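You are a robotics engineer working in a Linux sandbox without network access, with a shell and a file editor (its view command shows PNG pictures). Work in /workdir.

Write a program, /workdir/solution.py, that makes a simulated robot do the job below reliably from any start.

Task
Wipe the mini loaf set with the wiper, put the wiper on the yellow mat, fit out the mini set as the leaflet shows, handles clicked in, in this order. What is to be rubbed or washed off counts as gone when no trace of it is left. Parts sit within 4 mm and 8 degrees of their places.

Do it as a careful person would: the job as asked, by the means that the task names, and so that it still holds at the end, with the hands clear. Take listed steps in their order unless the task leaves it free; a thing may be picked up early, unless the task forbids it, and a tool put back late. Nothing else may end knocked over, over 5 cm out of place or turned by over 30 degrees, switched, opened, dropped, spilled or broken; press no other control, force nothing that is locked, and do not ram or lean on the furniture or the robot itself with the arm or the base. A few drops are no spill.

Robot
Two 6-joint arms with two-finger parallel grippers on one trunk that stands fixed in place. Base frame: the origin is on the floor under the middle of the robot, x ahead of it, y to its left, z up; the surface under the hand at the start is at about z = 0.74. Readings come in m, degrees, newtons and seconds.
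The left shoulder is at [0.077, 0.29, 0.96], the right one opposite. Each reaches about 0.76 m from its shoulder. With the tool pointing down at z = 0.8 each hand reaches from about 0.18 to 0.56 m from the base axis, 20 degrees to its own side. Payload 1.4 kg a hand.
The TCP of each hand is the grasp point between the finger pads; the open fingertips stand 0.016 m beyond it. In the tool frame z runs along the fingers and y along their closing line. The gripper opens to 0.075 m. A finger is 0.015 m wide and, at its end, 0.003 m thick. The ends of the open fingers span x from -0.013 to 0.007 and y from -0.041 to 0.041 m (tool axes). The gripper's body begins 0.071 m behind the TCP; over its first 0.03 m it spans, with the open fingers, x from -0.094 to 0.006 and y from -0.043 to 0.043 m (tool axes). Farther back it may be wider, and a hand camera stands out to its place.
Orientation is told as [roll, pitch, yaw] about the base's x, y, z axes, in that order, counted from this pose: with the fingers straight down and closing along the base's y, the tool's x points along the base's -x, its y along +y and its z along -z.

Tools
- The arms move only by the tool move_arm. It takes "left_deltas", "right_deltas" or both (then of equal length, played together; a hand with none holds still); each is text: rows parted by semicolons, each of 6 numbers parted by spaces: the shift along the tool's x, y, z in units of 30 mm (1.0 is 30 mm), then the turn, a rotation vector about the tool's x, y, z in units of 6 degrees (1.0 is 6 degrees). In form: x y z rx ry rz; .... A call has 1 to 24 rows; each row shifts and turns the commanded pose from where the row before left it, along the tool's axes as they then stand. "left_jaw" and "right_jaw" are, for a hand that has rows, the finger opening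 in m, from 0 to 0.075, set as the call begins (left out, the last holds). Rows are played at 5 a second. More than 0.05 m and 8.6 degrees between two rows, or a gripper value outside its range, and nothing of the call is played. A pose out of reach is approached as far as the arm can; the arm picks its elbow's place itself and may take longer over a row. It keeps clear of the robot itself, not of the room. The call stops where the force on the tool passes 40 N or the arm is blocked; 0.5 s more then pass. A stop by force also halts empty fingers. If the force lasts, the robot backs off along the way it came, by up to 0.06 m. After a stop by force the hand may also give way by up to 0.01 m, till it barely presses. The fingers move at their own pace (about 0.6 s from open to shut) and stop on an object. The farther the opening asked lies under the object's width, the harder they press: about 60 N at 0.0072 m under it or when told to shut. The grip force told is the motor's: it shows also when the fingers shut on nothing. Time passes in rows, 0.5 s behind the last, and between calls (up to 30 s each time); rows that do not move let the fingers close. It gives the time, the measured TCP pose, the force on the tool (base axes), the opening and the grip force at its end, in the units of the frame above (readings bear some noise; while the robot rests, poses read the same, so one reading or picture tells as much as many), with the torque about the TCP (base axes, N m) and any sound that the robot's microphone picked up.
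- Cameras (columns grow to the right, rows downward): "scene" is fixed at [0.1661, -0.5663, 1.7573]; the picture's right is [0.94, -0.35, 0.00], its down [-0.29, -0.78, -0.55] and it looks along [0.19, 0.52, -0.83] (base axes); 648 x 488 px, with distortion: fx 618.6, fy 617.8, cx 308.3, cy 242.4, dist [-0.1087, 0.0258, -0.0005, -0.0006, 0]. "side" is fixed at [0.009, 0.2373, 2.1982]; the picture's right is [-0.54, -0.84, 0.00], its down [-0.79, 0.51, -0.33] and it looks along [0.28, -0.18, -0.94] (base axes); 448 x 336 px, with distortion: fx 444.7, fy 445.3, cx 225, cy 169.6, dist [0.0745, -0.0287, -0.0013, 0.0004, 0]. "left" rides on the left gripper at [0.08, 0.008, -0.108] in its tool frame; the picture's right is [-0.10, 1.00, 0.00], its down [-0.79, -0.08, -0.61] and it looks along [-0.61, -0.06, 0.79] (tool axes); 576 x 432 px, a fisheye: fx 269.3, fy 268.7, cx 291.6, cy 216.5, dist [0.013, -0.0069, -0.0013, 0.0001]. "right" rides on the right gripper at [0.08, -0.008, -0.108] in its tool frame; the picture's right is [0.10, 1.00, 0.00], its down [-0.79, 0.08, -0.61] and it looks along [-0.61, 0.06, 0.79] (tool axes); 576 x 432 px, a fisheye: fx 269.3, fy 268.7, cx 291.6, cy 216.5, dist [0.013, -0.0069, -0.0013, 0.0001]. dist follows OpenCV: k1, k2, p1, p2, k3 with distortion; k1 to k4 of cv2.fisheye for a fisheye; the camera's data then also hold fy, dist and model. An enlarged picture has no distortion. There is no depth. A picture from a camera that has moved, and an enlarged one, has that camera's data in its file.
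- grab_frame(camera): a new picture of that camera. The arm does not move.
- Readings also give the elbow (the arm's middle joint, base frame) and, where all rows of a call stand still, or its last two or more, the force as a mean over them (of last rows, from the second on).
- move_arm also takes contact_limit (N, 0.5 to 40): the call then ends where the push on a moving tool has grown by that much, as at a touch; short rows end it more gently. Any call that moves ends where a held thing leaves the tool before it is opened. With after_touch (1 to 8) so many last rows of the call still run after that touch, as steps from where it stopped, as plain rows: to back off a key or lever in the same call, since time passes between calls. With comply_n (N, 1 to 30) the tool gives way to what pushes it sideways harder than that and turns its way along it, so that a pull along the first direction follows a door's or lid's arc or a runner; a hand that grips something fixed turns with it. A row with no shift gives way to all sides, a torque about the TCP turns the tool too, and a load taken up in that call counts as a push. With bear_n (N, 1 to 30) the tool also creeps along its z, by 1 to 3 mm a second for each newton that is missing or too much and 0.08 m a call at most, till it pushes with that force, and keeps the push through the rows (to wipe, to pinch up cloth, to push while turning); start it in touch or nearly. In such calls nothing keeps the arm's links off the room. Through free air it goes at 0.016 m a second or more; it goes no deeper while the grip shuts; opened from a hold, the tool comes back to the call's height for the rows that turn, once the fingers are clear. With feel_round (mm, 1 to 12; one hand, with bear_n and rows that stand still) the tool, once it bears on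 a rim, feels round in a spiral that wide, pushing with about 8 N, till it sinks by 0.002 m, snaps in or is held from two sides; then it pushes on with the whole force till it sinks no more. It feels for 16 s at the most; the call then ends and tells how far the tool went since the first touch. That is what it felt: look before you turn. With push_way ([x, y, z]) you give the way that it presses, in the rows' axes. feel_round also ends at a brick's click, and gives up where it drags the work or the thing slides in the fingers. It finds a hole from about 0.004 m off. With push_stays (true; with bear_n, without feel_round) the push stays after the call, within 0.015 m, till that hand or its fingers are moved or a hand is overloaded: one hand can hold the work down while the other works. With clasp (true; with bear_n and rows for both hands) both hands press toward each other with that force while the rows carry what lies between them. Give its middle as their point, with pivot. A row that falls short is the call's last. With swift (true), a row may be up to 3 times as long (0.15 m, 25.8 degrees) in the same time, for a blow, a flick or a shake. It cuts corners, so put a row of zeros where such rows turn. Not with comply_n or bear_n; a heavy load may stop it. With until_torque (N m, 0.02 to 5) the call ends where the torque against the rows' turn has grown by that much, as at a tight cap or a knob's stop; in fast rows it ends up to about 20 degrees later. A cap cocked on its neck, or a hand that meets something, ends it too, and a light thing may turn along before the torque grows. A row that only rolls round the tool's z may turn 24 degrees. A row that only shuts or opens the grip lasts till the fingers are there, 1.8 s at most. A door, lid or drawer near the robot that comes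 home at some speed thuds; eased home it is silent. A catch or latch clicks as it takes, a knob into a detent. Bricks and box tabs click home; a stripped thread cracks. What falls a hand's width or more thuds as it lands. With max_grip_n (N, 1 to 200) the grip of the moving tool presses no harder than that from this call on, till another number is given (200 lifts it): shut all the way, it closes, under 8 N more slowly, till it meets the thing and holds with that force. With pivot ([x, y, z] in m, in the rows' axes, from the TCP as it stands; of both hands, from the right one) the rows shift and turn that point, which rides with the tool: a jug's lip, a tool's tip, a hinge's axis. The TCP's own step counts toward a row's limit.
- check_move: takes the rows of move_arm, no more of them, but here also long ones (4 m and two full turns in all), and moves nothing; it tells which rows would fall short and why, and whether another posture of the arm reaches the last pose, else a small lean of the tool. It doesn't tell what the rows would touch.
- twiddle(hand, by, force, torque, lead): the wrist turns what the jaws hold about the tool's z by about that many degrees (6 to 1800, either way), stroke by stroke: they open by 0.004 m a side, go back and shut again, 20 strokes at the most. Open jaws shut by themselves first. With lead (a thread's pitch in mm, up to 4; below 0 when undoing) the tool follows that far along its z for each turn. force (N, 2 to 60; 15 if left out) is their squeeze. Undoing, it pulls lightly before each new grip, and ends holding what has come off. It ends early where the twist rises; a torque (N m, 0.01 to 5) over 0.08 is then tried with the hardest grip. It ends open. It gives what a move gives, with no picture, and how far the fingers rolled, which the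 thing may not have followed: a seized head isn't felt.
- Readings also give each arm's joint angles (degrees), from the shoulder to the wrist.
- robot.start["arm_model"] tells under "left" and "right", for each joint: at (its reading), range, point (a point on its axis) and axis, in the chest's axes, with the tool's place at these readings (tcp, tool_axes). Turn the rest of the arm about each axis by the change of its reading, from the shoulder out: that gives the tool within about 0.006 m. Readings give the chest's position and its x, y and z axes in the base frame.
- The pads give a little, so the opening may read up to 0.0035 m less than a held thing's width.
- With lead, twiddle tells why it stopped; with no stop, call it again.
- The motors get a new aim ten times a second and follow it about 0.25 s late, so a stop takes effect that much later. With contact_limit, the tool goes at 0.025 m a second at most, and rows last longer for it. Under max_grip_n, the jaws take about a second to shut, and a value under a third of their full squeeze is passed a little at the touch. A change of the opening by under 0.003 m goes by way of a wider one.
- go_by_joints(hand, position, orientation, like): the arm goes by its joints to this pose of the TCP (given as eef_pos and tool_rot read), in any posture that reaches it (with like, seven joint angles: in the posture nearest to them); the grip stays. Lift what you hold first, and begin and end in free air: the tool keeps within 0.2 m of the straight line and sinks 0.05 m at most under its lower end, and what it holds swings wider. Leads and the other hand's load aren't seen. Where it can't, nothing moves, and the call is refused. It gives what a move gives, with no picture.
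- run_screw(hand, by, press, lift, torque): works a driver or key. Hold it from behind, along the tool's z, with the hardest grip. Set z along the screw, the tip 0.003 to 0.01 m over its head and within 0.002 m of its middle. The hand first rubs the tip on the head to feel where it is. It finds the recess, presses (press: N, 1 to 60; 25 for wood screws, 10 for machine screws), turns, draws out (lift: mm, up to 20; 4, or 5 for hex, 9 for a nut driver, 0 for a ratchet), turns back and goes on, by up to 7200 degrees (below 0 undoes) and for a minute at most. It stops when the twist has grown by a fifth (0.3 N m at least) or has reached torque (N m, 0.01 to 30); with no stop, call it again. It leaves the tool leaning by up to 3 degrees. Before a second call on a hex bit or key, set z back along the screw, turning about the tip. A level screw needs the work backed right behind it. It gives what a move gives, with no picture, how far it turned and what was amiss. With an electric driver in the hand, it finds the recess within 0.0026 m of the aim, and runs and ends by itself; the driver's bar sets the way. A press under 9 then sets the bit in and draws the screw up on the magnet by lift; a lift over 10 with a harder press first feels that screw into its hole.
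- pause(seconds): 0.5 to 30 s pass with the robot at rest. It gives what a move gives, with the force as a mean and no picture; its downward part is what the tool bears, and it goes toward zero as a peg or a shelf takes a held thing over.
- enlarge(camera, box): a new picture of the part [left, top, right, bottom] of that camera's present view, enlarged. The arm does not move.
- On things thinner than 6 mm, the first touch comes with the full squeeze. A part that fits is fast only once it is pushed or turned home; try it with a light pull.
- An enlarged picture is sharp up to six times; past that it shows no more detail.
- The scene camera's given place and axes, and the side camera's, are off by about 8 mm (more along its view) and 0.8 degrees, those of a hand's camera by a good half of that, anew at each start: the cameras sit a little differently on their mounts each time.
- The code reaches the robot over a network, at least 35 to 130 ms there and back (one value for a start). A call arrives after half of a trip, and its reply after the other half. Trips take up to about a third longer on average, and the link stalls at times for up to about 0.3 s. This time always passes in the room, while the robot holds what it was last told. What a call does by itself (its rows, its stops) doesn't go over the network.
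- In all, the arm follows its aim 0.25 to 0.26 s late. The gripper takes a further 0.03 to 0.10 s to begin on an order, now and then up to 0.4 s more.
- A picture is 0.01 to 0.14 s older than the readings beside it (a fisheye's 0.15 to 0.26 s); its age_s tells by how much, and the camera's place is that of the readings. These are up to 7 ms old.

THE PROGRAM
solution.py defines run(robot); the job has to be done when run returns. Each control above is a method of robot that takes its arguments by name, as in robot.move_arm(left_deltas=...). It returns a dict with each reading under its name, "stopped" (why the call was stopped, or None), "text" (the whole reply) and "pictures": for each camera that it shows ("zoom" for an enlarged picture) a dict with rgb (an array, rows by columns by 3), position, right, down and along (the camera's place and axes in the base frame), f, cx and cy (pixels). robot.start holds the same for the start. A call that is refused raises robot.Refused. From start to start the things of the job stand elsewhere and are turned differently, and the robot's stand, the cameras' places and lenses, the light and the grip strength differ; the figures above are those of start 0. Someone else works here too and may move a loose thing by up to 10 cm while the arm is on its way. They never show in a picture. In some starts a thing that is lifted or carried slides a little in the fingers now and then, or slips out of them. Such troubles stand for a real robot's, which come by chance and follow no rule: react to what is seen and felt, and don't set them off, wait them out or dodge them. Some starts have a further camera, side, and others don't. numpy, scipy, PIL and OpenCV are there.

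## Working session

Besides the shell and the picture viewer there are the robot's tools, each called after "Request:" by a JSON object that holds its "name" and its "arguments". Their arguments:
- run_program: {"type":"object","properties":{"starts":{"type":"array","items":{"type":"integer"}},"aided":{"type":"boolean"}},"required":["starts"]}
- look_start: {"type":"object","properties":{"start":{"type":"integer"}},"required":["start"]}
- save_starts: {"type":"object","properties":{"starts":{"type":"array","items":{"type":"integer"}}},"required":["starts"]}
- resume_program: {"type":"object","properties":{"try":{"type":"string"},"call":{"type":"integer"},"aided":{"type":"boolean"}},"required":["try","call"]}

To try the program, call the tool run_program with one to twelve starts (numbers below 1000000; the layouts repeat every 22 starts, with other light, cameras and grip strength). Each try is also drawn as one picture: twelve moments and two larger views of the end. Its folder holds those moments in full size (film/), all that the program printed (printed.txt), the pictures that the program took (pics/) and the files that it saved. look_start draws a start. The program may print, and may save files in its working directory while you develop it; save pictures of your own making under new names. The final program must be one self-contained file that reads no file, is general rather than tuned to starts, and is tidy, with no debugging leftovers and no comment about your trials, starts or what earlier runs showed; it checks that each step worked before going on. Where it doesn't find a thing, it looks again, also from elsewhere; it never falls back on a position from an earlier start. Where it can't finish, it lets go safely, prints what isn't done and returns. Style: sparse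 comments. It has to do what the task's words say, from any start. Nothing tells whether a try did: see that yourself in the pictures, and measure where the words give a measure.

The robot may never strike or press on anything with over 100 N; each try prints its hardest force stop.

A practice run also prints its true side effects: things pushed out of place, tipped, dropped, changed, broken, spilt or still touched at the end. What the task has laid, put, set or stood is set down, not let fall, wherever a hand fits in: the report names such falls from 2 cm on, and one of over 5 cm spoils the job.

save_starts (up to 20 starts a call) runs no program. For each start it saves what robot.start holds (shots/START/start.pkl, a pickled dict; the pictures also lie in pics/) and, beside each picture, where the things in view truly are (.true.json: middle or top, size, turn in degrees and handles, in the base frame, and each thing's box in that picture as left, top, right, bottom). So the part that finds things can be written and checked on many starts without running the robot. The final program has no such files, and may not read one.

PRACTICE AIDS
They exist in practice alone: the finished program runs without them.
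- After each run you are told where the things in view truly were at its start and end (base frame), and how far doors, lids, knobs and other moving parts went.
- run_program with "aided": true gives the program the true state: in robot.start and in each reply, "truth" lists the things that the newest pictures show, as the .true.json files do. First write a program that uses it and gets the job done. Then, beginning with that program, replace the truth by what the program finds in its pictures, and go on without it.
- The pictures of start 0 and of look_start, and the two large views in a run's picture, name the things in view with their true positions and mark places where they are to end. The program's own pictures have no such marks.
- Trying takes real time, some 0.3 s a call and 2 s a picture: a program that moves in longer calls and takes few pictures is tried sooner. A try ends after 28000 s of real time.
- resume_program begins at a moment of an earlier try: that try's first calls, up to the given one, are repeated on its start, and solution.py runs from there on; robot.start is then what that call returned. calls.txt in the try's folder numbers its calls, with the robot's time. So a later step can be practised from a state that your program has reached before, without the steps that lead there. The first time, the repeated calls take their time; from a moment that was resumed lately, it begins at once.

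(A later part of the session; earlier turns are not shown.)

```bash
cd /workdir && cat src/b_vision.py
```

```text
# ---------------------------------------------------------------- pictures

EDGE = 0.025
NO_FACES = np.zeros((0, 4, 3))


class Shape:
    """Edge samples, opaque four-sided faces and solid boxes of a rigid thing, given in mm."""

    def __init__(self):
        self.P, self.D = np.zeros((0, 3)), np.zeros((0, 3))
        self.radius, self.tag = np.zeros(0), np.zeros(0, str)
        self.faces, self.seats, self.halves = NO_FACES, np.zeros((0, 4, 4)), np.zeros((0, 3))

    def line(self, a, b, tag, radius=0.0, step=4.0, n=None):
        a, b = np.array(a, float), np.array(b, float)
        n = n or max(1, round(norm(b - a) / step))
        P = (a + np.outer((np.arange(n) + 0.5) / n, b - a)) * MM
        for r in ([radius, -radius] if radius else [0.0]):
            self.P, self.D = np.r_[self.P, P], np.r_[self.D, np.tile(unit(b - a), (n, 1))]
            self.radius, self.tag = np.r_[self.radius, [r * MM] * n], np.r_[self.tag, [tag] * n]

    def ring(self, c, r, tag, n=8):
        for t in np.arange(n) * 2 * np.pi / n:
            p, d = c + r * np.array([np.cos(t), np.sin(t), 0]), np.array([-np.sin(t), np.cos(t), 0])
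            self.line(p - d, p + d, tag, n=1)

    def face(self, *corners):
        self.faces = np.r_[self.faces, np.array([corners], float) * MM]

    def band(self, lower, upper):
        for i in range(4):
            self.face(lower[i - 1], lower[i], upper[i], upper[i - 1])

    def block(self, lower, upper):
        self.band(lower, upper)
        self.face(*lower)
        self.face(*upper)

    def solid(self, x0, x1, y0, y1, z0, z1, T=np.eye(4)):
        self.seats = np.r_[self.seats, [T @ offset((x0 + x1) / 2, (y0 + y1) / 2, (z0 + z1) / 2)]]
        self.halves = np.r_[self.halves, [np.abs([x1 - x0, y1 - y0, z1 - z0]) * MM / 2]]

    def box(self, x0, x1, y0, y1, z0, z1):
        self.block(oblong(x0, x1, y0, y1, z0), oblong(x0, x1, y0, y1, z1))
        self.solid(x0, x1, y0, y1, z0, z1)

    def add(self, other, T):
        self.P, self.D = np.r_[self.P, apply(T, other.P)], np.r_[self.D, other.D @ T[:3, :3].T]
        self.radius, self.tag = np.r_[self.radius, other.radius], np.r_[self.tag, other.tag]
        self.faces = np.r_[self.faces, apply(T, other.faces)]
        self.seats, self.halves = np.r_[self.seats, T @ other.seats], np.r_[self.halves, other.halves]

    def corners(self):
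        return apply(self.seats, self.halves[:, None] * np.transpose(grid(*[(-1, 1)] * 3)))

    def rims(self):
        """Points along the edges of the solids."""
        return np.concatenate([np.linspace(box[i], box[i + k], int(norm(box[i + k] - box[i]) / (3.5 * MM)) + 2)
                               for box in self.corners() for k in (1, 2, 4) for i in range(8) if not i & k])

    def outline(self, T):
        """Sample points in the camera's frame; those of a rod lie on its silhouette."""
        P, D = apply(T, self.P), self.D @ T[:3, :3].T
        return P + self.radius[:, None] * unit(np.cross(D, P)), D


def oblong(x0, x1, y0, y1, z):
    return [(x0, y0, z), (x1, y0, z), (x1, y1, z), (x0, y1, z)]


def hidden(P, faces, slack=0.4 * MM):
    """Which points lie behind one of the faces, all in the camera's frame."""
    if not len(faces) or not len(P):
        return np.zeros(len(P), bool)
    sides = np.cross(faces, np.roll(faces, -1, 1))
    s = (P @ sides.reshape(-1, 3).T).reshape(len(P), -1, 4)
    within = (s > 0).all(2) | (s < 0).all(2)
    n = unit(np.cross(faces[:, 2] - faces[:, 0], faces[:, 3] - faces[:, 1]))
    d = (n * faces.mean(1)).sum(1)
    n, d = n * np.sign(d)[:, None], np.abs(d)
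    return (within & (P @ n.T > d + slack)).any(1)


class Picture:
    BINS = 8

    def __init__(self, rgb):
        self.rgb, (self.h, self.w) = rgb, rgb.shape[:2]
        self.grad = self.maps = None

    def gradients(self):
        if self.grad is None:
            soft = cv2.GaussianBlur(np.log(self.rgb.astype(np.float32) + 0.3 * self.rgb.mean()), (0, 0), 0.8)
            self.grad = np.dstack([cv2.Sobel(soft, -1, 1, 0) / 8, cv2.Sobel(soft, -1, 0, 1) / 8])
        return self.grad

    @staticmethod
    def strength(gx, gy, nx, ny):
        across = norm(gx * nx + gy * ny, axis=-1)
        return np.maximum(across - 0.8 * norm(gy * nx - gx * ny, axis=-1), 0)

    def edge_maps(self):
        """Per edge direction and per tolerance, how surely an edge passes each pixel."""
        if self.maps is None:
            g = self.gradients()
            u, v = np.meshgrid(np.arange(self.w, dtype=np.float32), np.arange(self.h, dtype=np.float32))
            self.maps = {r: np.zeros((self.BINS, self.h, self.w), np.float32) for r in (1, 2, 4)}
            for b in range(self.BINS):
                nx, ny = float(np.cos(b * np.pi / self.BINS)), float(np.sin(b * np.pi / self.BINS))
                s = self.strength(g[..., :3], g[..., 3:], nx, ny)
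                crest = np.all([s >= cv2.remap(s, u + k * nx, v + k * ny, cv2.INTER_LINEAR) for k in (-1, 1)], 0)
                s = crest * s * s / (s * s + EDGE ** 2)
                for r in self.maps:
                    disc = cv2.getStructuringElement(cv2.MORPH_ELLIPSE, (2 * r + 1, 2 * r + 1))
                    m = cv2.GaussianBlur(cv2.dilate(s, disc), (0, 0), 0.6 * r)
                    self.maps[r][b, 1:-1, 1:-1] = (m - 0.5 * cv2.blur(m, (31, 31)))[1:-1, 1:-1]
        return self.maps

    def profiles(self, uv, n, reach):
        """Edge strength along the normals n, in half-pixel steps."""
        d = np.arange(-2 * reach, 2 * reach + 1) / 2
        at = (uv[:, None] + d[:, None] * n[:, None]).astype(np.float32)
        g = self.gradients()
        gx, gy = (cv2.remap(np.ascontiguousarray(part), at[..., 0], at[..., 1], cv2.INTER_CUBIC)
                  for part in (g[..., :3], g[..., 3:]))
        return d, self.strength(gx, gy, n[:, 0, None, None], n[:, 1, None, None])


class View(Picture):
    """A picture with its lens, and the faces in the camera's frame that hide parts of it."""

    def __init__(self, picture):
        super().__init__(picture['rgb'])
        axes = np.stack([picture['right'], picture['down'], picture['along']], 1)
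        self.told = frame(picture['position'], Rotation.from_matrix(axes).as_matrix())
        self.c, self.cover, self.fisheye = picture, NO_FACES, picture.get('model') == 'fisheye'

    def project(self, P):
        c, (x, y, z) = self.c, np.moveaxis(P, -1, 0)
        k = c.get('dist', np.zeros(5))
        if self.fisheye:
            r = np.hypot(x, y) + 1e-12
            t = np.arctan2(r, z)
            g = t * (1 + k[0] * t ** 2 + k[1] * t ** 4 + k[2] * t ** 6 + k[3] * t ** 8) / r
            x, y = x * g, y * g
        else:
            x, y = (np.clip(v / np.maximum(z, 1e-4), -4, 4) for v in (x, y))
            r = np.minimum(x * x + y * y, 1.0)
            g = 1 + k[0] * r + k[1] * r ** 2 + k[4] * r ** 3
            x, y = (x * g + 2 * k[2] * x * y + k[3] * (r + 2 * x * x),
                    y * g + k[2] * (r + 2 * y * y) + 2 * k[3] * x * y)
        return np.stack([c['cx'] + c['f'] * x, c['cy'] + c.get('fy', c['f']) * y], -1) - 0.5

    def in_sight(self, P, margin=4):
        u, v = np.moveaxis(self.project(P), -1, 0)
        ok = (u > margin) & (u < self.w - 1 - margin) & (v > margin) & (v < self.h - 1 - margin)
        return ok & (P[..., 2] > (0.5 if self.fisheye else 0.2) * norm(P, axis=-1))

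    def colours(self, P):
        """The colours at a grid of points in the camera's frame, and where the picture has them."""
        uv = self.project(P).astype(np.float32)
        return cv2.remap(self.rgb, uv, None, cv2.INTER_LINEAR, borderMode=cv2.BORDER_REPLICATE), self.in_sight(P, 1)

    def samples(self, shape, T, cover=None):
        """Pixels, normals and their change with a twist of the shape at T in the camera's frame."""
        P, D = shape.outline(T)
        uv = self.project(P)
        t = self.project(P + 1e-4 * D) - uv
        moves = np.stack([np.broadcast_to(a, P.shape) for a in T[:3, :3].T]
                         + [np.cross(a, P - T[:3, 3]) for a in T[:3, :3].T], 1)
        J = (self.project(P[:, None] + 1e-5 * moves) - uv[:, None]) / 1e-5
        seen = self.in_sight(P) & (norm(np.cross(D, unit(P)), axis=1) > 0.25)
        if cover is not None:
            seen[seen] = ~hidden(P[seen], np.r_[apply(T, shape.faces), self.cover, cover])
        return uv, unit(t[:, ::-1] * [1, -1]), J, seen


class Fit:
    """A shape's pose in a camera's frame, with its covariance and the share of edges that were met."""

    def __init__(self, T, cov, met=np.zeros(0), tags=np.zeros(0, str), off=0.0):
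        self.T, self.cov, self.count, self.off = T, cov, len(met), off
        self.score = met.mean() if len(met) else 0.0
        self.tab = met[tags == 'tab'].mean() if (tags == 'tab').sum() > 7 else self.score


def edge_offsets(view, uv, n, reach):
    """Offsets of the edge crests along each normal, and how sure each is."""
    d, s = view.profiles(uv, n, reach)
    a, b, c = s[:, :-2], s[:, 1:-1], s[:, 2:]
    crest = (b > a) & (b >= c)
    at = d[1:-1] + 0.25 * (a - c) / np.minimum(a - 2 * b + c, -1e-9) * crest
    return at, crest * b * b / (b * b + EDGE ** 2)


def refine(view, shape, T, prior, cov, cover=NO_FACES, widths=(2.0, 1.4, 1.0, 0.7, 0.7)):
    """Draws the shape's edges onto the picture's."""
    known = inv(cov)
    seen = view.samples(shape, T, cover)[3]
    if seen.sum() < 8:
        return Fit(T, cov)
    share = min(1.0, 40 / seen.sum())
    for width in widths:
        uv, n, J, _ = (v[seen] for v in view.samples(shape, T))
        A = (J * n[:, None]).sum(2)
        at, sure = edge_offsets(view, uv, n, int(3 * width) + 1)
        step, away = np.zeros(6), untwist(inv(prior) @ T)
        for _ in range(6):
            w = sure * np.exp(-0.5 * ((at - (A @ step)[:, None]) / width) ** 2)
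            total = w.sum(1)
            aim = (w * at).sum(1) / (total + 1e-9)
            weight = share * total / (total + 0.25) / 0.5 ** 2
            H = (A.T * weight) @ A + known
            step = np.linalg.solve(H, A.T @ (weight * aim) - known @ away)
        T = T @ twist(step)
    away = untwist(inv(prior) @ T)
    return Fit(T, inv(H), w.max(1), shape.tag[seen], float(np.sqrt(away @ known @ away)))


def locate(view, shape, prior, cov, cover=NO_FACES, tries=6):
    """Finds the shape within about three deviations of the prior, in the camera's frame."""
    uv, n, J, seen = view.samples(shape, prior, cover)
    if seen.sum() < 8:
        return Fit(prior, cov)
    rng = np.random.default_rng(0)
    pick = rng.permutation(np.flatnonzero(seen))[:400]
    L = np.linalg.cholesky(cov + 1e-14 * np.eye(6))
    B = np.einsum('nkd,kj->jnd', J[pick], L)
    _, sigma, axes = np.linalg.svd(B.reshape(6, -1).T / np.sqrt(len(pick)), full_matrices=False)
    B, L = np.einsum('ij,jnd->ind', axes, B).astype(np.float32), L @ axes.T
    layer = np.round(np.arctan2(n[pick, 1], n[pick, 0]) * view.BINS / np.pi).astype(int) % view.BINS
    maps, base = view.edge_maps(), uv[pick].astype(np.float32) + 0.5
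    caution = max(0.003, 0.5 / len(pick))

    def worth(Z, r, count):
        out = []
        for z in np.array_split(Z, len(Z) // 4000 + 1):
            at = (base[:count] + np.tensordot(z.astype(np.float32), B[:, :count], 1)).astype(np.int32)
            out.append(maps[r][layer[:count], at[..., 1].clip(0, view.h - 1), at[..., 0].clip(0, view.w - 1)].mean(1))
        return np.concatenate(out) - caution * (Z * Z).sum(1)

    def best_apart(Z, value, keep, apart):
        chosen = []
        for i in np.argsort(-value)[:40 * keep]:
            if not chosen or norm((Z[chosen] - Z[i]) * sigma, axis=1).min() > apart:
                chosen.append(i)
                if len(chosen) == keep:
                    break
        return Z[chosen]

    count = int(np.clip(6 * np.prod(np.maximum(1.0, sigma * 0.8)), 300, 100000))
    Z = np.r_[np.zeros((1, 6)), 1.25 * rng.standard_normal((count, 6))]
    Z = best_apart(Z, worth(Z, 4, 120), 120, 4.0)
    for r, jump, keep in ((4, 2.0, 60), (2, 1.2, 24), (1, 0.6, tries)):
        value = worth(Z, r, 400)
        for _ in range(10):
            trial = Z[:, None] + rng.standard_normal((len(Z), 12, 6)) * np.minimum(0.6, jump / (sigma + 1e-9))
            v = worth(trial.reshape(-1, 6), r, 400).reshape(len(Z), -1)
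            better = v.max(1) > value
            Z[better], value[better] = trial[better, v.argmax(1)[better]], v.max(1)[better]
        Z = best_apart(Z, value, keep, r + 0.5)
    fits = [refine(view, shape, prior @ twist(L @ z), prior, cov, cover) for z in Z]
    return max(fits, key=lambda f: f.score * min(1.0, f.count / seen.sum()) ** 0.3 - caution * f.off ** 2)


def around(point, reach):
    return np.repeat(point[:2], 2) + np.array([-1, 1, -1, 1]) * reach


def level_grid(area, z, cell):
    X, Y = np.meshgrid(np.arange(area[0], area[1], cell), np.arange(area[2], area[3], cell))
    return np.dstack([X, Y, np.full_like(X, z)])


def sightings(view, camera, shape, rest, area, yaws, taken, keep):
    """Likely poses of a shape that lies as at rest, turned by one of the yaws, in the area and off the taken outlines."""
    P, D = apply(rest, shape.P), shape.D @ rest[:3, :3].T
    P += shape.radius[:, None] * unit(np.cross(D, [0, 0, 1]))
    level = np.abs(D[:, 2]) < 0.3
    crowd = (np.abs(P[:, None, 2] - P[level, 2]) < 2.5 * MM).sum(1) * level
    z = P[crowd.argmax(), 2]
    use = np.random.default_rng(0).permutation(np.flatnonzero(level & (np.abs(P[:, 2] - z) < 4 * MM)))[:90]
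    P, D, cell = P[use], D[use], 1.8 * MM
    pad = int(norm(P[:, :2], axis=1).max() / cell) + 2
    points = level_grid(np.add(area, np.array([-1, 1, -1, 1]) * pad * cell), z, cell)
    rgb, shown = view.colours(apply(inv(camera), points))
    maps = Picture(rgb).edge_maps()[1] * shown
    h, w = np.subtract(shown.shape, 2 * pad)
    worth = np.zeros((len(yaws), h, w), np.float32)
    for total, yaw in zip(worth, yaws):
        at, d = np.round(P @ turn('z', yaw).T / cell).astype(int) + pad, D @ turn('z', yaw).T
        layers = np.round(np.arctan2(d[:, 0], -d[:, 1]) * view.BINS / np.pi).astype(int) % view.BINS
        for layer, (i, j, _) in zip(layers, at):
            total += maps[layer, j:j + h, i:i + w]
    best, found = worth.max(0), []
    for outline in taken:
        cv2.fillConvexPoly(best, cv2.convexHull(((outline[:, :2] - area[::2]) / cell).astype(np.int32)), -1.0)
    for _ in range(keep):
        j, i = np.unravel_index(best.argmax(), best.shape)
        found.append(flat(*points[j + pad, i + pad, :2], yaws[worth[:, j, i].argmax()], 0) @ rest)
        best[max(j - 6, 0):j + 7, max(i - 6, 0):i + 7] = -1.0
    return found


def agreement(view, shape, poses, r, count):
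    """How well some of a shape's edges meet the picture's, for many poses in the base frame."""
    use = np.random.default_rng(0).permutation(len(shape.P))[:count]
    T = (inv(view.camera) @ poses).astype(np.float32)
    uv, on = (view.project(P) for P in (apply(T, shape.P[use] + step * shape.D[use]).astype(np.float32) for step in (0, MM)))
    layer = np.round(np.arctan2(*np.moveaxis((on - uv) * [1, -1], -1, 0)) * view.BINS / np.pi).astype(int) % view.BINS
    u, v = np.moveaxis((uv + 0.5).astype(int), -1, 0)
    return view.edge_maps()[r][layer, v.clip(0, view.h - 1), u.clip(0, view.w - 1)].mean(1)


def landings(views, shape, rest, last, room, keep=10):
    """Likely poses of a shape that fell from its last pose and now lies on what was there, level or aslant."""
    rng, area, rims = np.random.default_rng(0), around(last[:3, 3], 0.25), shape.rims()
    heights = ndimage.minimum_filter(room.heights(level_grid(area, 0.0, MM)), 2)
    rest = rest @ frame(-shape.P.mean(0))
    lever = np.radians(norm(apply(rest, rims), axis=1).max() / MM)

    def poses(Z):
        T = offset(Z[:, 0], Z[:, 1], 0, turn('z', Z[:, 2]) @ turn('x', Z[:, 3]) @ turn('y', Z[:, 4])) @ rest
        P = apply(T.astype(np.float32), rims)
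        i = ((P[..., :2] - area[::2]) / MM).astype(int).clip(0, min(heights.shape) - 1)
        T[:, 2, 3] += (heights[i[..., 1], i[..., 0]] - P[..., 2]).max(1)
        return T

    def best(Z, r, count, keep, apart):
        value = np.concatenate([sum(agreement(view, shape, T, r, count) for view in views)
                                for T in map(poses, np.array_split(Z, len(Z) // 3000 + 1))])
        Z = Z[np.argsort(-value)]
        first = np.unique(np.round(Z * [1, 1, lever, lever / 2, lever / 2] / apart), axis=0, return_index=True)[1]
        return Z[np.sort(first)[:keep]]

    scatter = np.array([[18, 18, 12, 0, 0], [45, 45, 200, 0, 0], [18, 18, 12, 15, 15], [30, 30, 200, 30, 30]])
    Z = np.r_[apply(last, shape.P.mean(0))[:2] / MM, yaw_of(last), 0, 0] + rng.standard_normal((240000, 5)) * np.tile(scatter, (60000, 1))
    Z = best(Z, 4, 30, 1200, 4)
    for r, jump, count, apart in ((4, 3, 500, 5), (4, 2, 200, 6), (2, 1.5, 100, 7), (2, 1, 50, 9), (2, 0.6, keep, 12)):
        steps = rng.standard_normal((len(Z), 24, 5)) * jump / [1, 1, lever, lever / 2, lever / 2]
        steps[:, :10, 3:], steps[:, 0] = 0, 0
        Z = best((Z[:, None] + steps).reshape(-1, 5), r, 80, count, apart)
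    return poses(Z)
```

```bash
cd /workdir && cat src/g_cell.py src/k_run.py
```

```text
# ---------------------------------------------------------------- looking

BENCH = np.array([0.24, 0.78, -0.48, 0.56])


class Astray(Exception):
    """A thing is not where it was thought to be."""

    def __init__(self, thing):
        self.thing = thing


class Stuck(Exception):
    """The job cannot go on."""


class Cell:
    """The robot, its cameras and the things that they have shown."""

    def __init__(self, robot):
        self.robot, self.belief, self.things = robot, Belief(), []
        self.left, self.right = self.arms = [Arm(robot, name, self.belief) for name in ('left', 'right')]
        self.fixed = [FixedCamera(name, robot.start['pictures'][name], self.belief)
                      for name in ('scene', 'side') if name in robot.start['pictures']]
        self.set, self.rack, self.cloth, self.mat = Thing(SET), Thing(RACK), Thing(CLOTH), None
        self.floors, self.dividers, self.lids = ([Thing(kind) for _ in range(3)] for kind in (FLOOR, DIVIDER, LID))
        self.handles = [Thing(HANDLE), Thing(HANDLE)]
        self.seats, self.bounds = {}, None

    def known(self, *but):
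        return [thing for thing in self.things if thing.place is not None and thing not in but]

    def room(self, *but):
        return Room([thing for thing in self.known(*but) if not isinstance(thing.holder, Arm)])

    def put(self, thing, place, cov, holder=None):
        thing.place, thing.holder = place, holder
        self.belief.renew(thing, cov)
        for arm in self.arms:
            arm.held = thing if holder is arm else None if arm.held is thing else arm.held
        if thing not in self.things:
            self.things.append(thing)

    def lose(self, thing):
        self.put(thing, None, ON_TABLE)
        thing.done = thing.clicked = False

    def doubt(self, thing, cov):
        self.belief.loosen(thing.slots, cov)

    def picture(self, eye, points=None):
        """A new picture; with points in the base frame, an enlarged one round them."""
        reply = None
        if not all(arm.rested for arm in self.arms):
            rest = self.robot.pause(seconds=0.5)
            for arm in self.arms:
                arm.read(rest)
                arm.rested = True
        if points is not None:
            P = apply(inv(eye.camera), points)
            uv = eye.lens.project(P[eye.lens.in_sight(P)])
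            if len(uv):
                size = np.array([eye.lens.w, eye.lens.h])
                half = np.clip(np.ptp(uv, axis=0).max() / 2 + 12, 40, 160)
                middle = np.clip((uv.min(0) + uv.max(0)) / 2, half, size - half)
                reply = self.robot.enlarge(camera=eye.name, box=[int(v) for v in (*middle - half, *middle + half)])
        reply = reply or self.robot.grab_frame(camera=eye.name)
        view = View(reply['pictures'].get('zoom') or reply['pictures'][eye.name])
        view.eye, view.camera, view.cover = eye, eye.camera, eye.faces()
        return view

    def cover(self, camera, *but):
        back = inv(camera)
        return np.concatenate([NO_FACES] + [apply(back @ other.pose, other.shape.faces) for other in self.known(*but)])

    def see(self, view, thing):
        """Fits a thing to a picture and learns from it; None where it doesn't show as expected."""
        eye, cover, shape = view.eye, self.cover(view.eye.camera, thing), thing.shape

        def fitter(prior, cov):
            fit = locate(view, shape, prior, cov, cover)
            good = fit.score > thing.kind.least and fit.count > 24 and fit.off < 6
            note_fit(self, view, thing, shape, prior, fit, cover, good)  # dev
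            return fit if good else None

        noise = spread(0.5, 0.2) if view.fisheye else spread(0.2, 0.1)
        parts = {eye, thing, thing.holder or thing}
        return self.belief.measure(lambda: inv(eye.camera) @ thing.pose, parts, noise, fitter)

    def see_fingers(self, view):
        arm = view.eye

        def fitter(prior, cov):
            fit = locate(view, finger_shape(arm.width), prior, cov)
            note('fingers', arm.name, 'score %.2f off %.1f' % (fit.score, fit.off), mmdeg(inv(prior) @ fit.T))  # dev
            return fit if fit.score > 0.5 else None

        view.cover = NO_FACES
        self.belief.measure(lambda: inv(arm.eye), [arm], spread(0.3, 0.15), fitter)
        view.cover = arm.faces()

    def look(self, arm, thing, *others):
        """Learns from a wide picture of the set and the things, then from a close one of the first."""
        view = self.picture(arm)
        for other in (self.set, *others):
            self.see(view, other)
        wide = self.see(view, thing)
        return bool(self.see(self.picture(arm, thing.points()), thing) or wide)

    def search(self, view, lost, area):
        """Looks for lost things of one kind on the table, and enters those that a close picture bears out."""
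        eye, kind, shape = view.eye, lost[0].kind, lost[0].shape
        taken = [box for thing in self.known() for box in apply(thing.pose, thing.shape.corners())]
        rough, level = (carried(cov, inv(kind.rest)) for cov in (spread([4, 4, 2], [1, 1, 2.5]), spread([15, 15, 0.3], [0.1, 0.1, 3])))

        def judge(picture, T):
            fit = locate(picture, shape, inv(eye.camera) @ T, rough, self.cover(eye.camera), tries=2)
            T = eye.camera @ fit.T @ inv(kind.rest)
            return (2 * fit.score + fit.tab) / 3 * (fit.count > 40), flat(*T[:2, 3], yaw_of(T)) @ kind.rest

        def free(T):
            return Room(self.known(self.mat), 0).clearance(apply(T @ inv(kind.rest), [[0, 0, 0.003]])) > 10

        found = sightings(view, eye.camera, shape, flat(0, 0) @ kind.rest, area, kind.yaws, taken, 3 + 3 * len(lost))
        ranked = sorted((judge(view, T) for T in found if free(T)), key=lambda pair: -pair[0])
        for score, T in ranked:
            if lost and score > kind.least - 0.1 and free(T):
                close = view if kind is SET else self.picture(eye, apply(T, shape.P))
                turns = (T, T @ HALF_TURN) if kind is LID else (T,)
                score, T = max((judge(close, pose) for pose in turns), key=lambda pair: pair[0])
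                note('search', eye.name, kind.name, '%.2f' % score, T[:2, 3] * 1000, '%.0f' % yaw_of(T))  # dev
                if score > kind.least + 0.05:
                    self.put(lost[0], T, level)
                    if self.see(close, lost[0]):
                        lost = lost[1:]
                    else:
                        self.lose(lost[0])

    def plan_view(self, view, z, area=BENCH, cell=2 * MM):
        """Points of a level grid, their colours, and which of them the picture has."""
        points = level_grid(area, z, cell)
        return (points, *view.colours(apply(inv(view.eye.camera), points)))

    def search_mat(self, view):
        points, rgb, shown = self.plan_view(view, TABLE + 4 * MM)
        both = ndimage.binary_closing(shown & (yellowish(rgb) | reddish(rgb)), np.ones((5, 5)))
        patch = largest_patch(both, 5000, 9)
        if patch is not None:
            centre, size, yaw = cv2.minAreaRect((points[patch, :2] / MM).astype(np.float32))
            note('mat', view.eye.name, np.round(centre), np.round(size), round(yaw))  # dev
            if min(size) > 150 and max(size) < 260:
                self.mat = Thing(Kind('mat', block_shape(size[0] / 2, size[1] / 2, 0, 4)))
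                self.put(self.mat, flat(*np.multiply(centre, MM), yaw), ON_TABLE)

    def cloth_cells(self, view):
        """Where the picture shows the cloth, as points at about its height."""
        for z in (10, 40):
            points, rgb, shown = self.plan_view(view, TABLE + z * MM)
            patch = largest_patch(shown & reddish(rgb), 350)
            if patch is None:
                return None
            if np.any(np.abs(apply(inv(self.set.pose), points[patch].mean(0))[:2]) > [0.08, 0.15]):
                break
        return points[patch]

    def trace(self, views, thing, last, seats):
        """Seeks a thing that was last at a pose, in one of the seats or wherever it may have fallen."""
        kind, rough = thing.kind, spread(2.5, 3)
        guesses = [T for T in (last, *seats) if gap(T, last)[0] < 150] + list(landings(views, kind.shape, kind.rest, last, self.room()))
        covers, found = [self.cover(view.camera) for view in views], []
        for T in guesses:
            cov, fits = carried(rough, frame(kind.shape.P.mean(0))), []
            for view, cover in list(zip(views, covers)) * 2:
                fits.append(locate(view, kind.shape, inv(view.camera) @ T, cov, cover, 2))
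                T, cov = view.camera @ fits[-1].T, fits[-1].cov + spread(0.7, 0.3)
            twin = any(other.kind is kind and norm(other.points().mean(0) - apply(T, kind.shape.P.mean(0))) < 0.006 for other in self.known())
            score = sum(fit.score * fit.count for fit in fits[len(views):]) / (sum(fit.count for fit in fits[len(views):]) + 15)
            found.append((0 if twin else score, T))
            note('trace', '%.2f' % score, twin, [(round(float(f.score), 2), f.count) for f in fits[len(views):]], mmdeg(inv(flat(0, 0)) @ T).round(1))  # dev
        score, T = max(found, key=lambda pair: pair[0])
        for view in views: note('traced', view=view, items=[(kind.shape, inv(view.camera) @ T, self.cover(view.camera))])  # dev
        if score > kind.least:
            self.put(thing, T, spread(1.5, 1.5))
            if not self.look(views[-1].eye, thing):
                self.lose(thing)
        return thing.place is not None


def run(robot):
    job = Job(robot)
    steps = [('finding the things', job.survey), ('wiping, and the wiper on the mat', job.wipe),
             ('the false floors', job.fit_floors), ('the dividers', job.fit_dividers), ('the lids', job.fit_lids),
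             ('the handles', job.fit_handles), ('the last check', job.review)]
    try:
        while steps:
            steps[0][1]()
            steps.pop(0)
    except (Stuck, robot.Refused) as reason:
        print('Stopped: %s. Not done: %s.' % (reason, '; '.join(name for name, _ in steps)))
    job.withdraw()
```

```bash
cd /workdir && cat src/h_hands.py
```

```text
# ---------------------------------------------------------------- moving things

STILL = np.eye(4)[None]
LIFT = offset(z=np.array([0, 22, 50]))
SLANTS = offset(z=9) @ offset(R=turn('y', np.array([0, -3, 3, -6, 6]))) @ offset(z=-9)
PARKING = {side: tool([0.16, 0.525 * side, 0.98], 66 * side, 5) for side in (-1, 1)}
UP = np.array([0.0, 0.0, 1.0])


class Place:
    """Poses for a thing in a holder's frame, the shifts on the way there, the slants that it may have there,
    and how deep in mm it sinks into a slot or socket."""

    def __init__(self, holder, poses, steps=LIFT, slants=STILL, depth=0.0):
        self.holder, self.poses, self.steps, self.slants, self.depth = holder, poses, steps, slants, depth

    @property
    def origin(self):
        return np.eye(4) if self.holder is None else self.holder.pose

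    def holds(self, thing):
        if thing.place is None or isinstance(thing.holder, Arm):
            return False
        misses = (gap(self.origin @ pose @ offset(z=12), thing.pose @ offset(z=12)) for pose in self.poses)
        return any(mm < 3.6 and deg < (10 if thing.kind is DIVIDER else 4) for mm, deg in misses)


class Route:
    """An arm and a grip that take a thing, slanted as given, to a pose of a place."""

    def __init__(self, cost, thing, arm=None, grips=None, grip=None, start=None, place=None, pose=None, end=None):
        self.cost, self.thing, self.arm, self.grips, self.grip = cost, thing, arm, grips, grip
        self.start, self.place, self.pose, self.end = start, place, pose, end
        self.source = thing.stance

    def at(self, x=0.0, y=0.0, z=0.0):
        """The tool's pose with the thing shifted by so many mm from its place."""
        return self.place.origin @ offset(x, y, z) @ self.pose @ self.end @ inv(self.thing.place)

    def miss(self):
        """The thing's shift from its place in mm."""
        return (inv(self.place.origin) @ self.thing.pose - self.pose)[:3, 3] / MM

    def engaged(self):
        """Whether a lid is on its rim or a handle in its sockets already."""
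        return self.place.holder is not None and np.all(np.abs(self.miss()) < [150 if self.thing.kind is LID else 4, 4, 4])


class Hands(Cell):

    def travel(self, arm, goal, jaw=None):
        """Goes by the joints, with the shoulder raised as far as what lies between asks for."""
        if not arm.held and jaw is None:
            jaw = arm.width
        if goal is not PARKING[arm.side]:
            self.park(*(other for other in self.arms if other is not arm))
        room, (centres, radii) = self.room(), hand_balls(max(arm.width, jaw or 0))
        if arm.held:
            load = apply(arm.held.place, np.r_[arm.held.shape.P[::4], arm.held.shape.corners().reshape(-1, 3)])
            centres, radii = np.r_[centres, load], np.r_[radii, np.zeros(len(load))]
        a, b, t = arm.meant, arm.angles(goal)[0], np.linspace(0, 1, 41)[:, None]
        ways = []
        for lift in np.radians([0, 3, 6, 10, 15, 22]):
            wait = min(0.12, lift)
            way = a + (b - a) * np.clip((t - wait) / (1 - 2 * wait), 0, 1)
            way[:, 1:2] -= lift * np.minimum(1, np.minimum(t, 1 - t) / 0.2)
            poses = arm.placed(way)
            clear = room.clearance(apply(poses, centres), radii)
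            need = np.min([clear[i] + 0.25 * norm(poses[:, :3, 3] - poses[i, :3, 3], axis=1) / MM for i in (0, -1)], 0)
            ways.append((min(0, (clear - np.minimum(need, 22) + 2).min()), way, poses))
            if ways[-1][0] == 0:
                break
        _, way, poses = max(ways, key=lambda found: found[0])
        note('travel', arm.name, 'lifts', [round(float(w[0])) for w in ways], goal[:3, 3] * 1000)  # dev
        rows = np.cumsum([0] + [max(*np.divide(gap(A, B), (36, 7.2)), 1e-6) for A, B in zip(poses, poses[1:])])
        share = np.linspace(0, 1, int(rows[-1] * 1.1) + 3)[1:]
        share -= 0.08 / np.pi * np.sin(2 * np.pi * share)
        path = np.transpose([np.interp(share * rows[-1], rows, joint) for joint in way.T])
        if arm.adrift and room.clearance(apply(arm.pose, centres), radii) > 20:
            arm.regain()
        for _ in range(3):
            if arm.play(path, jaw=jaw):
                break
            self.check(arm)
            path = path[norm(path - arm.q, axis=1).argmin():]
        self.check(arm)

    def park(self, *arms):
        for arm in arms:
            if not arm.parked:
                self.travel(arm, PARKING[arm.side])
                arm.parked = True

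    def check(self, arm):
        """Raises Astray where the fingers have nothing between them any more."""
        if arm.held and (arm.width < 0.4 * arm.grip_width or 'left the tool' in arm.heard):
            note('SLIPPED', arm.held.name, arm.width, arm.held.pose[:3, 3] * 1000)  # dev
            raise Astray(arm.held)

    def overlooks(self, points, count, *own):
        """Brings a hand's camera over points, which may be a thing's own, each time to another spot; yields its arm."""
        points, room = points[np.linspace(0, len(points) - 1, 24).astype(int)], self.room()
        x, y, z = grid((-150, -110, -75, -40, 0), (-70, -35, 0, 35, 70), (150, 185, 220))
        spots, costs, poses = points.mean(0) + np.c_[x, y, z] * MM, [], []
        turns = tips(0, 0, 0, *grid(np.arange(-90, 91, 18), (-5, 3, 12, 22, 32)))[:, :3, :3]
        for arm in self.arms:
            T = frame(spots[:, None], turns) @ frame(-arm.eye[:3, 3])
            cost = room.strain(arm, T, 0.075, 10) + 1.5 * np.abs(arm.angles(T)[0] - arm.meant).max(-1) + arm.parked
            fine = np.isfinite(cost)
            P = apply(inv(T[fine] @ arm.eye), points)
            behind = hidden(P.reshape(-1, 3), apply(inv(arm.eye), gripper_faces(0.075))).reshape(P.shape[:2])
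            cost[fine] += 60 * (behind | ~arm.lens.in_sight(P, 12)).mean(1)
            costs.append(cost)
            poses.append(T)
        blocked = np.array([hidden(points - spot, self.cover(frame(spot), *own)).mean() for spot in spots])
        costs = np.array(costs) + (60 * blocked + ((x + 50) / 60) ** 2 + (y / 45) ** 2)[:, None]
        for _ in range(count):
            a, s, t = np.unravel_index(costs.argmin(), costs.shape)
            if not np.isfinite(costs.min()):
                return
            note('overlook', self.arms[a].name, '%.1f' % costs.min(), x[s], y[s], z[s], round(yaw_of(poses[a][s, t] @ HALF_TURN)))  # dev
            self.travel(self.arms[a], poses[a][s, t], 0.075)
            yield self.arms[a]
            costs[:, norm(spots[:, :2] - spots[s, :2], axis=1) < 0.068] += 30

    def lookouts(self, near=None):
        """Pictures from one place after the other, each with the area worth searching."""
        self.park(*self.arms)
        for camera in self.fixed:
            yield self.picture(camera), BENCH
        spots = np.transpose(grid((0.38, 0.58), (-0.32, -0.1, 0.12, 0.34)))
        for x, y in sorted(spots, key=lambda spot: 0 if near is None else norm(spot - near[:2])):
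            arm = self.left if y > 0 else self.right
            self.travel(arm, tool([0.16 + 0.6 * x, y, 0.9], -20 * arm.side * (abs(y) < 0.2), 50 * x - 19), 0.075)
            view = self.picture(arm)
            if self.set.place is not None:
                self.see(view, self.set)
            yield view, around((x, y), 0.2)

    def find(self, things, near=None):
        for view, area in self.lookouts(near):
            for kind in dict.fromkeys(thing.kind for thing in things):
                lost = [thing for thing in things if thing.kind is kind and thing.place is None]
                if lost and (kind is SET or self.set.place is not None):
                    self.search(view, lost, area)
            if self.mat is None and self.set.place is not None:
                self.search_mat(view)
            if self.mat and all(thing.place is not None for thing in things):
                return True
        return False

    def free_seats(self, kind):
        return [seat for seat in self.seats[kind] if not any(seat.holds(thing) for thing in self.known() if thing.kind is kind)]

    def drop(self, thing):
        """Gives a thing up for lost, and takes the hand that held it away."""
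        arm = thing.holder
        self.lose(thing)
        if isinstance(arm, Arm):
            arm.line(arm.pose, free=False, jaw=arm.grip_width + 0.02)
            arm.line(backed(arm.pose, 60))

    def recover(self, thing):
        """Finds a thing again that has slipped, has been moved or has missed its place."""
        last, middle, views = thing.pose, thing.points().mean(0), []
        self.drop(thing)
        self.last = last; checkpoint(self, 'astray')  # dev
        seats = self.free_seats(thing.kind)
        patch = level_grid(around(middle, 0.05), 0.0, 0.02)
        patch[..., 2] = np.minimum(self.room().heights(patch), TABLE + 0.06) + 2 * MM
        for arm in self.overlooks(patch.reshape(-1, 3), 3):
            views.append(self.picture(arm))
            self.see(views[-1], self.set)
            views[-1].camera = arm.camera
            if len(views) > 1 and self.trace(views, thing, last, [seat.origin @ seat.poses[0] for seat in seats]):
                break
        if thing.place is None and not self.find([thing], middle):
            raise Stuck('a %s is nowhere to be seen' % thing.name)
        thing.traced = True
        for seat in seats:
            if seat.holds(thing):
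                self.put(thing, inv(seat.origin) @ thing.pose, spread(0.7, 0.7), seat.holder)
        note('RECOVERED', thing.name, thing.holder and thing.holder.name, mmdeg(inv(flat(0, 0)) @ thing.pose))  # dev

    def toil(self, arm, thing, place, room):
        """The cost of each grip at each pose of a place, and the slant that goes with it."""
        ways, costs = place.origin @ place.steps @ (place.poses[:, None] @ place.slants)[:, :, None], []
        for grips in thing.kind.grips:
            poses = ways @ grips.poses[:, None, None, None]
            if thing.kind is HANDLE:
                poses = np.concatenate([poses, backed(poses[..., :1, :, :], np.array([[20], [45]]))], -3)
            costs.append(room.strain(arm, poses, grips.opening).max(-1) + grips.cost[:, None, None] / 2)
        cost = np.concatenate(costs) + (np.degrees(np.arccos(place.slants[:, 2, 2])) / 3) ** 2
        return cost.min(-1), cost.argmin(-1)

    def plan(self, thing, goal, stands=()):
        """The best route to the goal, or the first of two that lead there by way of a stand."""
        room, grips = self.room(thing), [(grips, pose) for grips in thing.kind.grips for pose in grips.poses]
        here = Place(None, thing.stance[None], LIFT, SLANTS if thing.slotted else STILL)
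        out, into = ([self.toil(arm, thing, place, room) for arm in self.arms] for place in (here, goal))
        take, bring = (np.array([cost.min(1) for cost, _ in ends]) for ends in (out, into))
        best = Route(np.inf, thing)
        for place in (goal, *stands):
            there = into if place is goal else [self.toil(arm, thing, place, room) for arm in self.arms]
            costs = np.array([cost for cost, _ in there])
            total = take[..., None] + costs
            if place is not goal:
                detour = norm((place.origin @ place.poses - thing.pose)[:, :2, 3], axis=1)
                total += 6 + (bring[..., None] + costs).min((0, 1)) + detour
            if total.size and total.min() < best.cost:
                a, g, p = np.unravel_index(total.argmin(), total.shape)
                best = Route(total.min(), thing, self.arms[a], *grips[g], here.slants[out[a][1][g, 0]],
                             place, place.poses[p], place.slants[there[a][1][g, p]])
            if not np.isfinite(take).any():
                break
        return best

    def on_bench(self, thing, poses):
        """Whether a thing at these poses keeps to the ground that the job's things took up at the start."""
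        P = apply(poses, thing.shape.corners().reshape(-1, 3))
        return (P[..., :2] @ self.bounds[:, :2].T + self.bounds[:, 2]).max((1, 2)) < 0.02

    def stands(self, thing):
        """Places where a thing can be put down to be gripped anew."""
        if thing.kind in (DIVIDER, HANDLE):
            return self.free_seats(thing.kind)
        poses = flat(*grid(np.arange(0.3, 0.62, 0.03), np.arange(-0.2, 0.5, 0.045), np.arange(-180, 180, 22.5)))
        poses = poses[self.on_bench(thing, poses)]
        return [Place(None, poses[Room(self.known(thing), 0).clearance(apply(poses, thing.shape.P[::3])) > 14], LIFT[::2])]

    def grasp(self, route):
        """Closes the fingers on a thing; False where it stands so differently that the route has to be planned anew."""
        arm, thing, grips = route.arm, route.thing, route.grips
        self.travel(arm, backed(thing.stance @ route.start @ route.grip, 45), grips.opening)
        if thing.holder is None:
            self.doubt(thing, carried(spread([4, 4, 0.4], [0.5, 0.5, 2]), frame(R=thing.pose[:3, :3].T)))
        if not self.look(arm, thing, *{thing.holder} - {None, self.set}) and not thing.traced:
            raise Astray(thing)
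        if np.any(np.greater(gap(route.source, thing.stance), (14, 8))):
            return False
        route.source, thing.traced = thing.stance, False
        pose = thing.stance @ route.start @ route.grip
        arm.reach(backed(pose, 20), 3)
        arm.reach(pose, 1.8)
        note('grip at', mmdeg(inv(pose) @ arm.pose), arm.force)  # dev
        arm.jaws(0)
        note('shut', thing.name, arm.width, mmdeg(inv(pose) @ arm.pose))  # dev
        if not max(0.4 * grips.width, grips.width - 0.01) < arm.width < grips.width + 0.003:
            arm.jaws(grips.opening)
            arm.line(backed(pose, 50))
            raise Astray(thing)
        # the pads square the thing up; it keeps only its shift and turn in their plane
        slip = untwist(inv(arm.pose) @ thing.pose @ route.grip) * [1, 0, 1, 0, 1, 0]
        self.put(thing, twist(slip) @ inv(route.grip), spread(0.1, 0.1), arm)
        self.doubt_grip(thing, 1)
        arm.grip_width, arm.heard = grips.width, ''
        return True

    def carry(self, route, goal):
        """Lifts the thing, takes it to a pose of the tool and looks how it sits in the fingers there."""
        arm = route.arm
        start = arm.placed(arm.meant)
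        for z, step in ((22, 8), (50, 15)):
            arm.line(raised(start, z), step=step)
            self.check(arm)
        self.travel(arm, goal)
        self.look_held(arm)

    def doubt_grip(self, thing, mm):
        """Allows for sliding and turning between the pads, and for rolling where the thing is round."""
        self.doubt(thing, carried(spread([mm, 0.15, mm], [0.3, 1.3 * mm, 0.3]), inv(thing.place) @ offset(z=10)))
        if thing.kind is HANDLE:
            self.doubt(thing, carried(spread(0, [1.3 * mm, 0, 0]), offset(z=BAR_Z)))

    def look_held(self, arm):
        for mm in (1, 6):
            self.doubt_grip(arm.held, mm)
            seen = self.look(arm, arm.held)
            self.check(arm)
            if seen:
                return

    def release(self, route, cov):
        """Lets the thing go at its place and draws the hand up."""
        arm = route.arm
        arm.line(arm.pose, step=8, free=False)
        arm.jaws(route.grips.opening)
        self.put(route.thing, route.pose, cov, route.place.holder)
        arm.line(backed(arm.pose, 20), backed(arm.pose, 48), step=12)

    def inspect(self, arm, thing):
        """Looks at a thing that was put down; what lies in a tin shows only from above."""
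        if (thing.holder is not self.set or thing.kind in (LID, HANDLE)) and self.look(arm, thing):
            return
        if not any(self.look(other, thing) for other in self.overlooks(thing.points(), 2, thing)):
            raise Astray(thing)

    def drag(self, lid, newtons):
        """Draws a lid within reach, with two fingertips pressed on its top; False where there is no way."""
        room, opening, shares = self.room(lid), 0.05, (0, 0.33, 0.67, 1)
        x, yaw, lean = grid((-20, 10, 35, 60), np.arange(-180, 180, 15), (20, 30, 38, 45))
        touches = tips(x, 0, 9.4 + 6 * np.sin(np.radians(lean)), yaw, lean)
        touches = touches[(np.abs(apply(touches, [[0, 0.03, 0.016], [0, -0.03, 0.016]])[..., 0]) < 0.075).all(1)]
        dx, dy, spin = grid(np.arange(-300, 0, 30), np.arange(-90, 91, 30), (-30, 0, 30))
        ways = offset(np.outer(dx, shares), np.outer(dy, shares)) @ upright(lid.pose) @ offset(R=turn('z', np.outer(spin, shares)))
        clear = Room(self.known(lid), 0).clearance(apply(ways, lid.shape.P[::3]))
        fine = (clear[:, 1:] > np.minimum(clear[:, :1], 12) - 1).all(1) & self.on_bench(lid, ways[:, -1])
        if not fine.any():
            return False
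        ways, effort, found = ways[fine], (np.hypot(dx, dy) / 60 + np.abs(spin) / 30)[fine], []
        for arm in self.arms:
            after = self.toil(arm, lid, Place(None, ways[:, -1], LIFT[::2]), room)[0].min(0)
            cost = room.strain(arm, ways @ touches[:, None, None], opening).max(-1) + 3 * after + effort
            cost += norm(touches[:, :2, 3], axis=1)[:, None] / 0.04
            t, w = np.unravel_index(cost.argmin(), cost.shape)
            found.append((cost[t, w], arm, touches[t], ways[w]))
        cost, arm, touch, way = min(found, key=lambda entry: entry[0])
        note('DRAG', arm.name, cost, apply(touch, [0, 0, 0.016]) * 1000, 180 - tilt_of(touch), way[0, :2, 3] * 1000, way[-1, :2, 3] * 1000, yaw_of(way[0]), yaw_of(way[-1]))  # dev
        if not np.isfinite(cost):
            return False
        self.travel(arm, raised(way[0] @ touch, 45), opening)
        self.doubt(lid, spread([4, 4, 0], [0, 0, 2]))
        if not self.look(arm, lid):
            raise Astray(lid)
        if gap(way[0], lid.pose)[0] < 12:
            arm.line(raised(way[0] @ touch, 4), step=12)
            for share in (0.3, 1):
                arm.line(way[0] @ touch, step=4, free=False, force=-share * newtons * UP)
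            note('drag press', arm.force, (arm.pose - way[0] @ touch)[:3, 3] * 1000)  # dev
            start, pull = arm.pose, unit(way[-1, :3, 3] - way[0, :3, 3])
            arm.line(*way[1:] @ touch, step=10, free=False, force=newtons * (0.3 * pull - UP))
            note('dragged', arm.force, (arm.pose - way[-1] @ touch)[:3, 3] * 1000)  # dev
            moved = arm.pose @ inv(start) @ way[0]
            self.put(lid, flat(*moved[:2, 3], yaw_of(moved)), spread([8, 8, 0.3], [0.1, 0.1, 5]))
            arm.line(arm.pose, free=False)
            arm.line(raised(arm.pose, 60))
            self.inspect(arm, lid)
        return True
```

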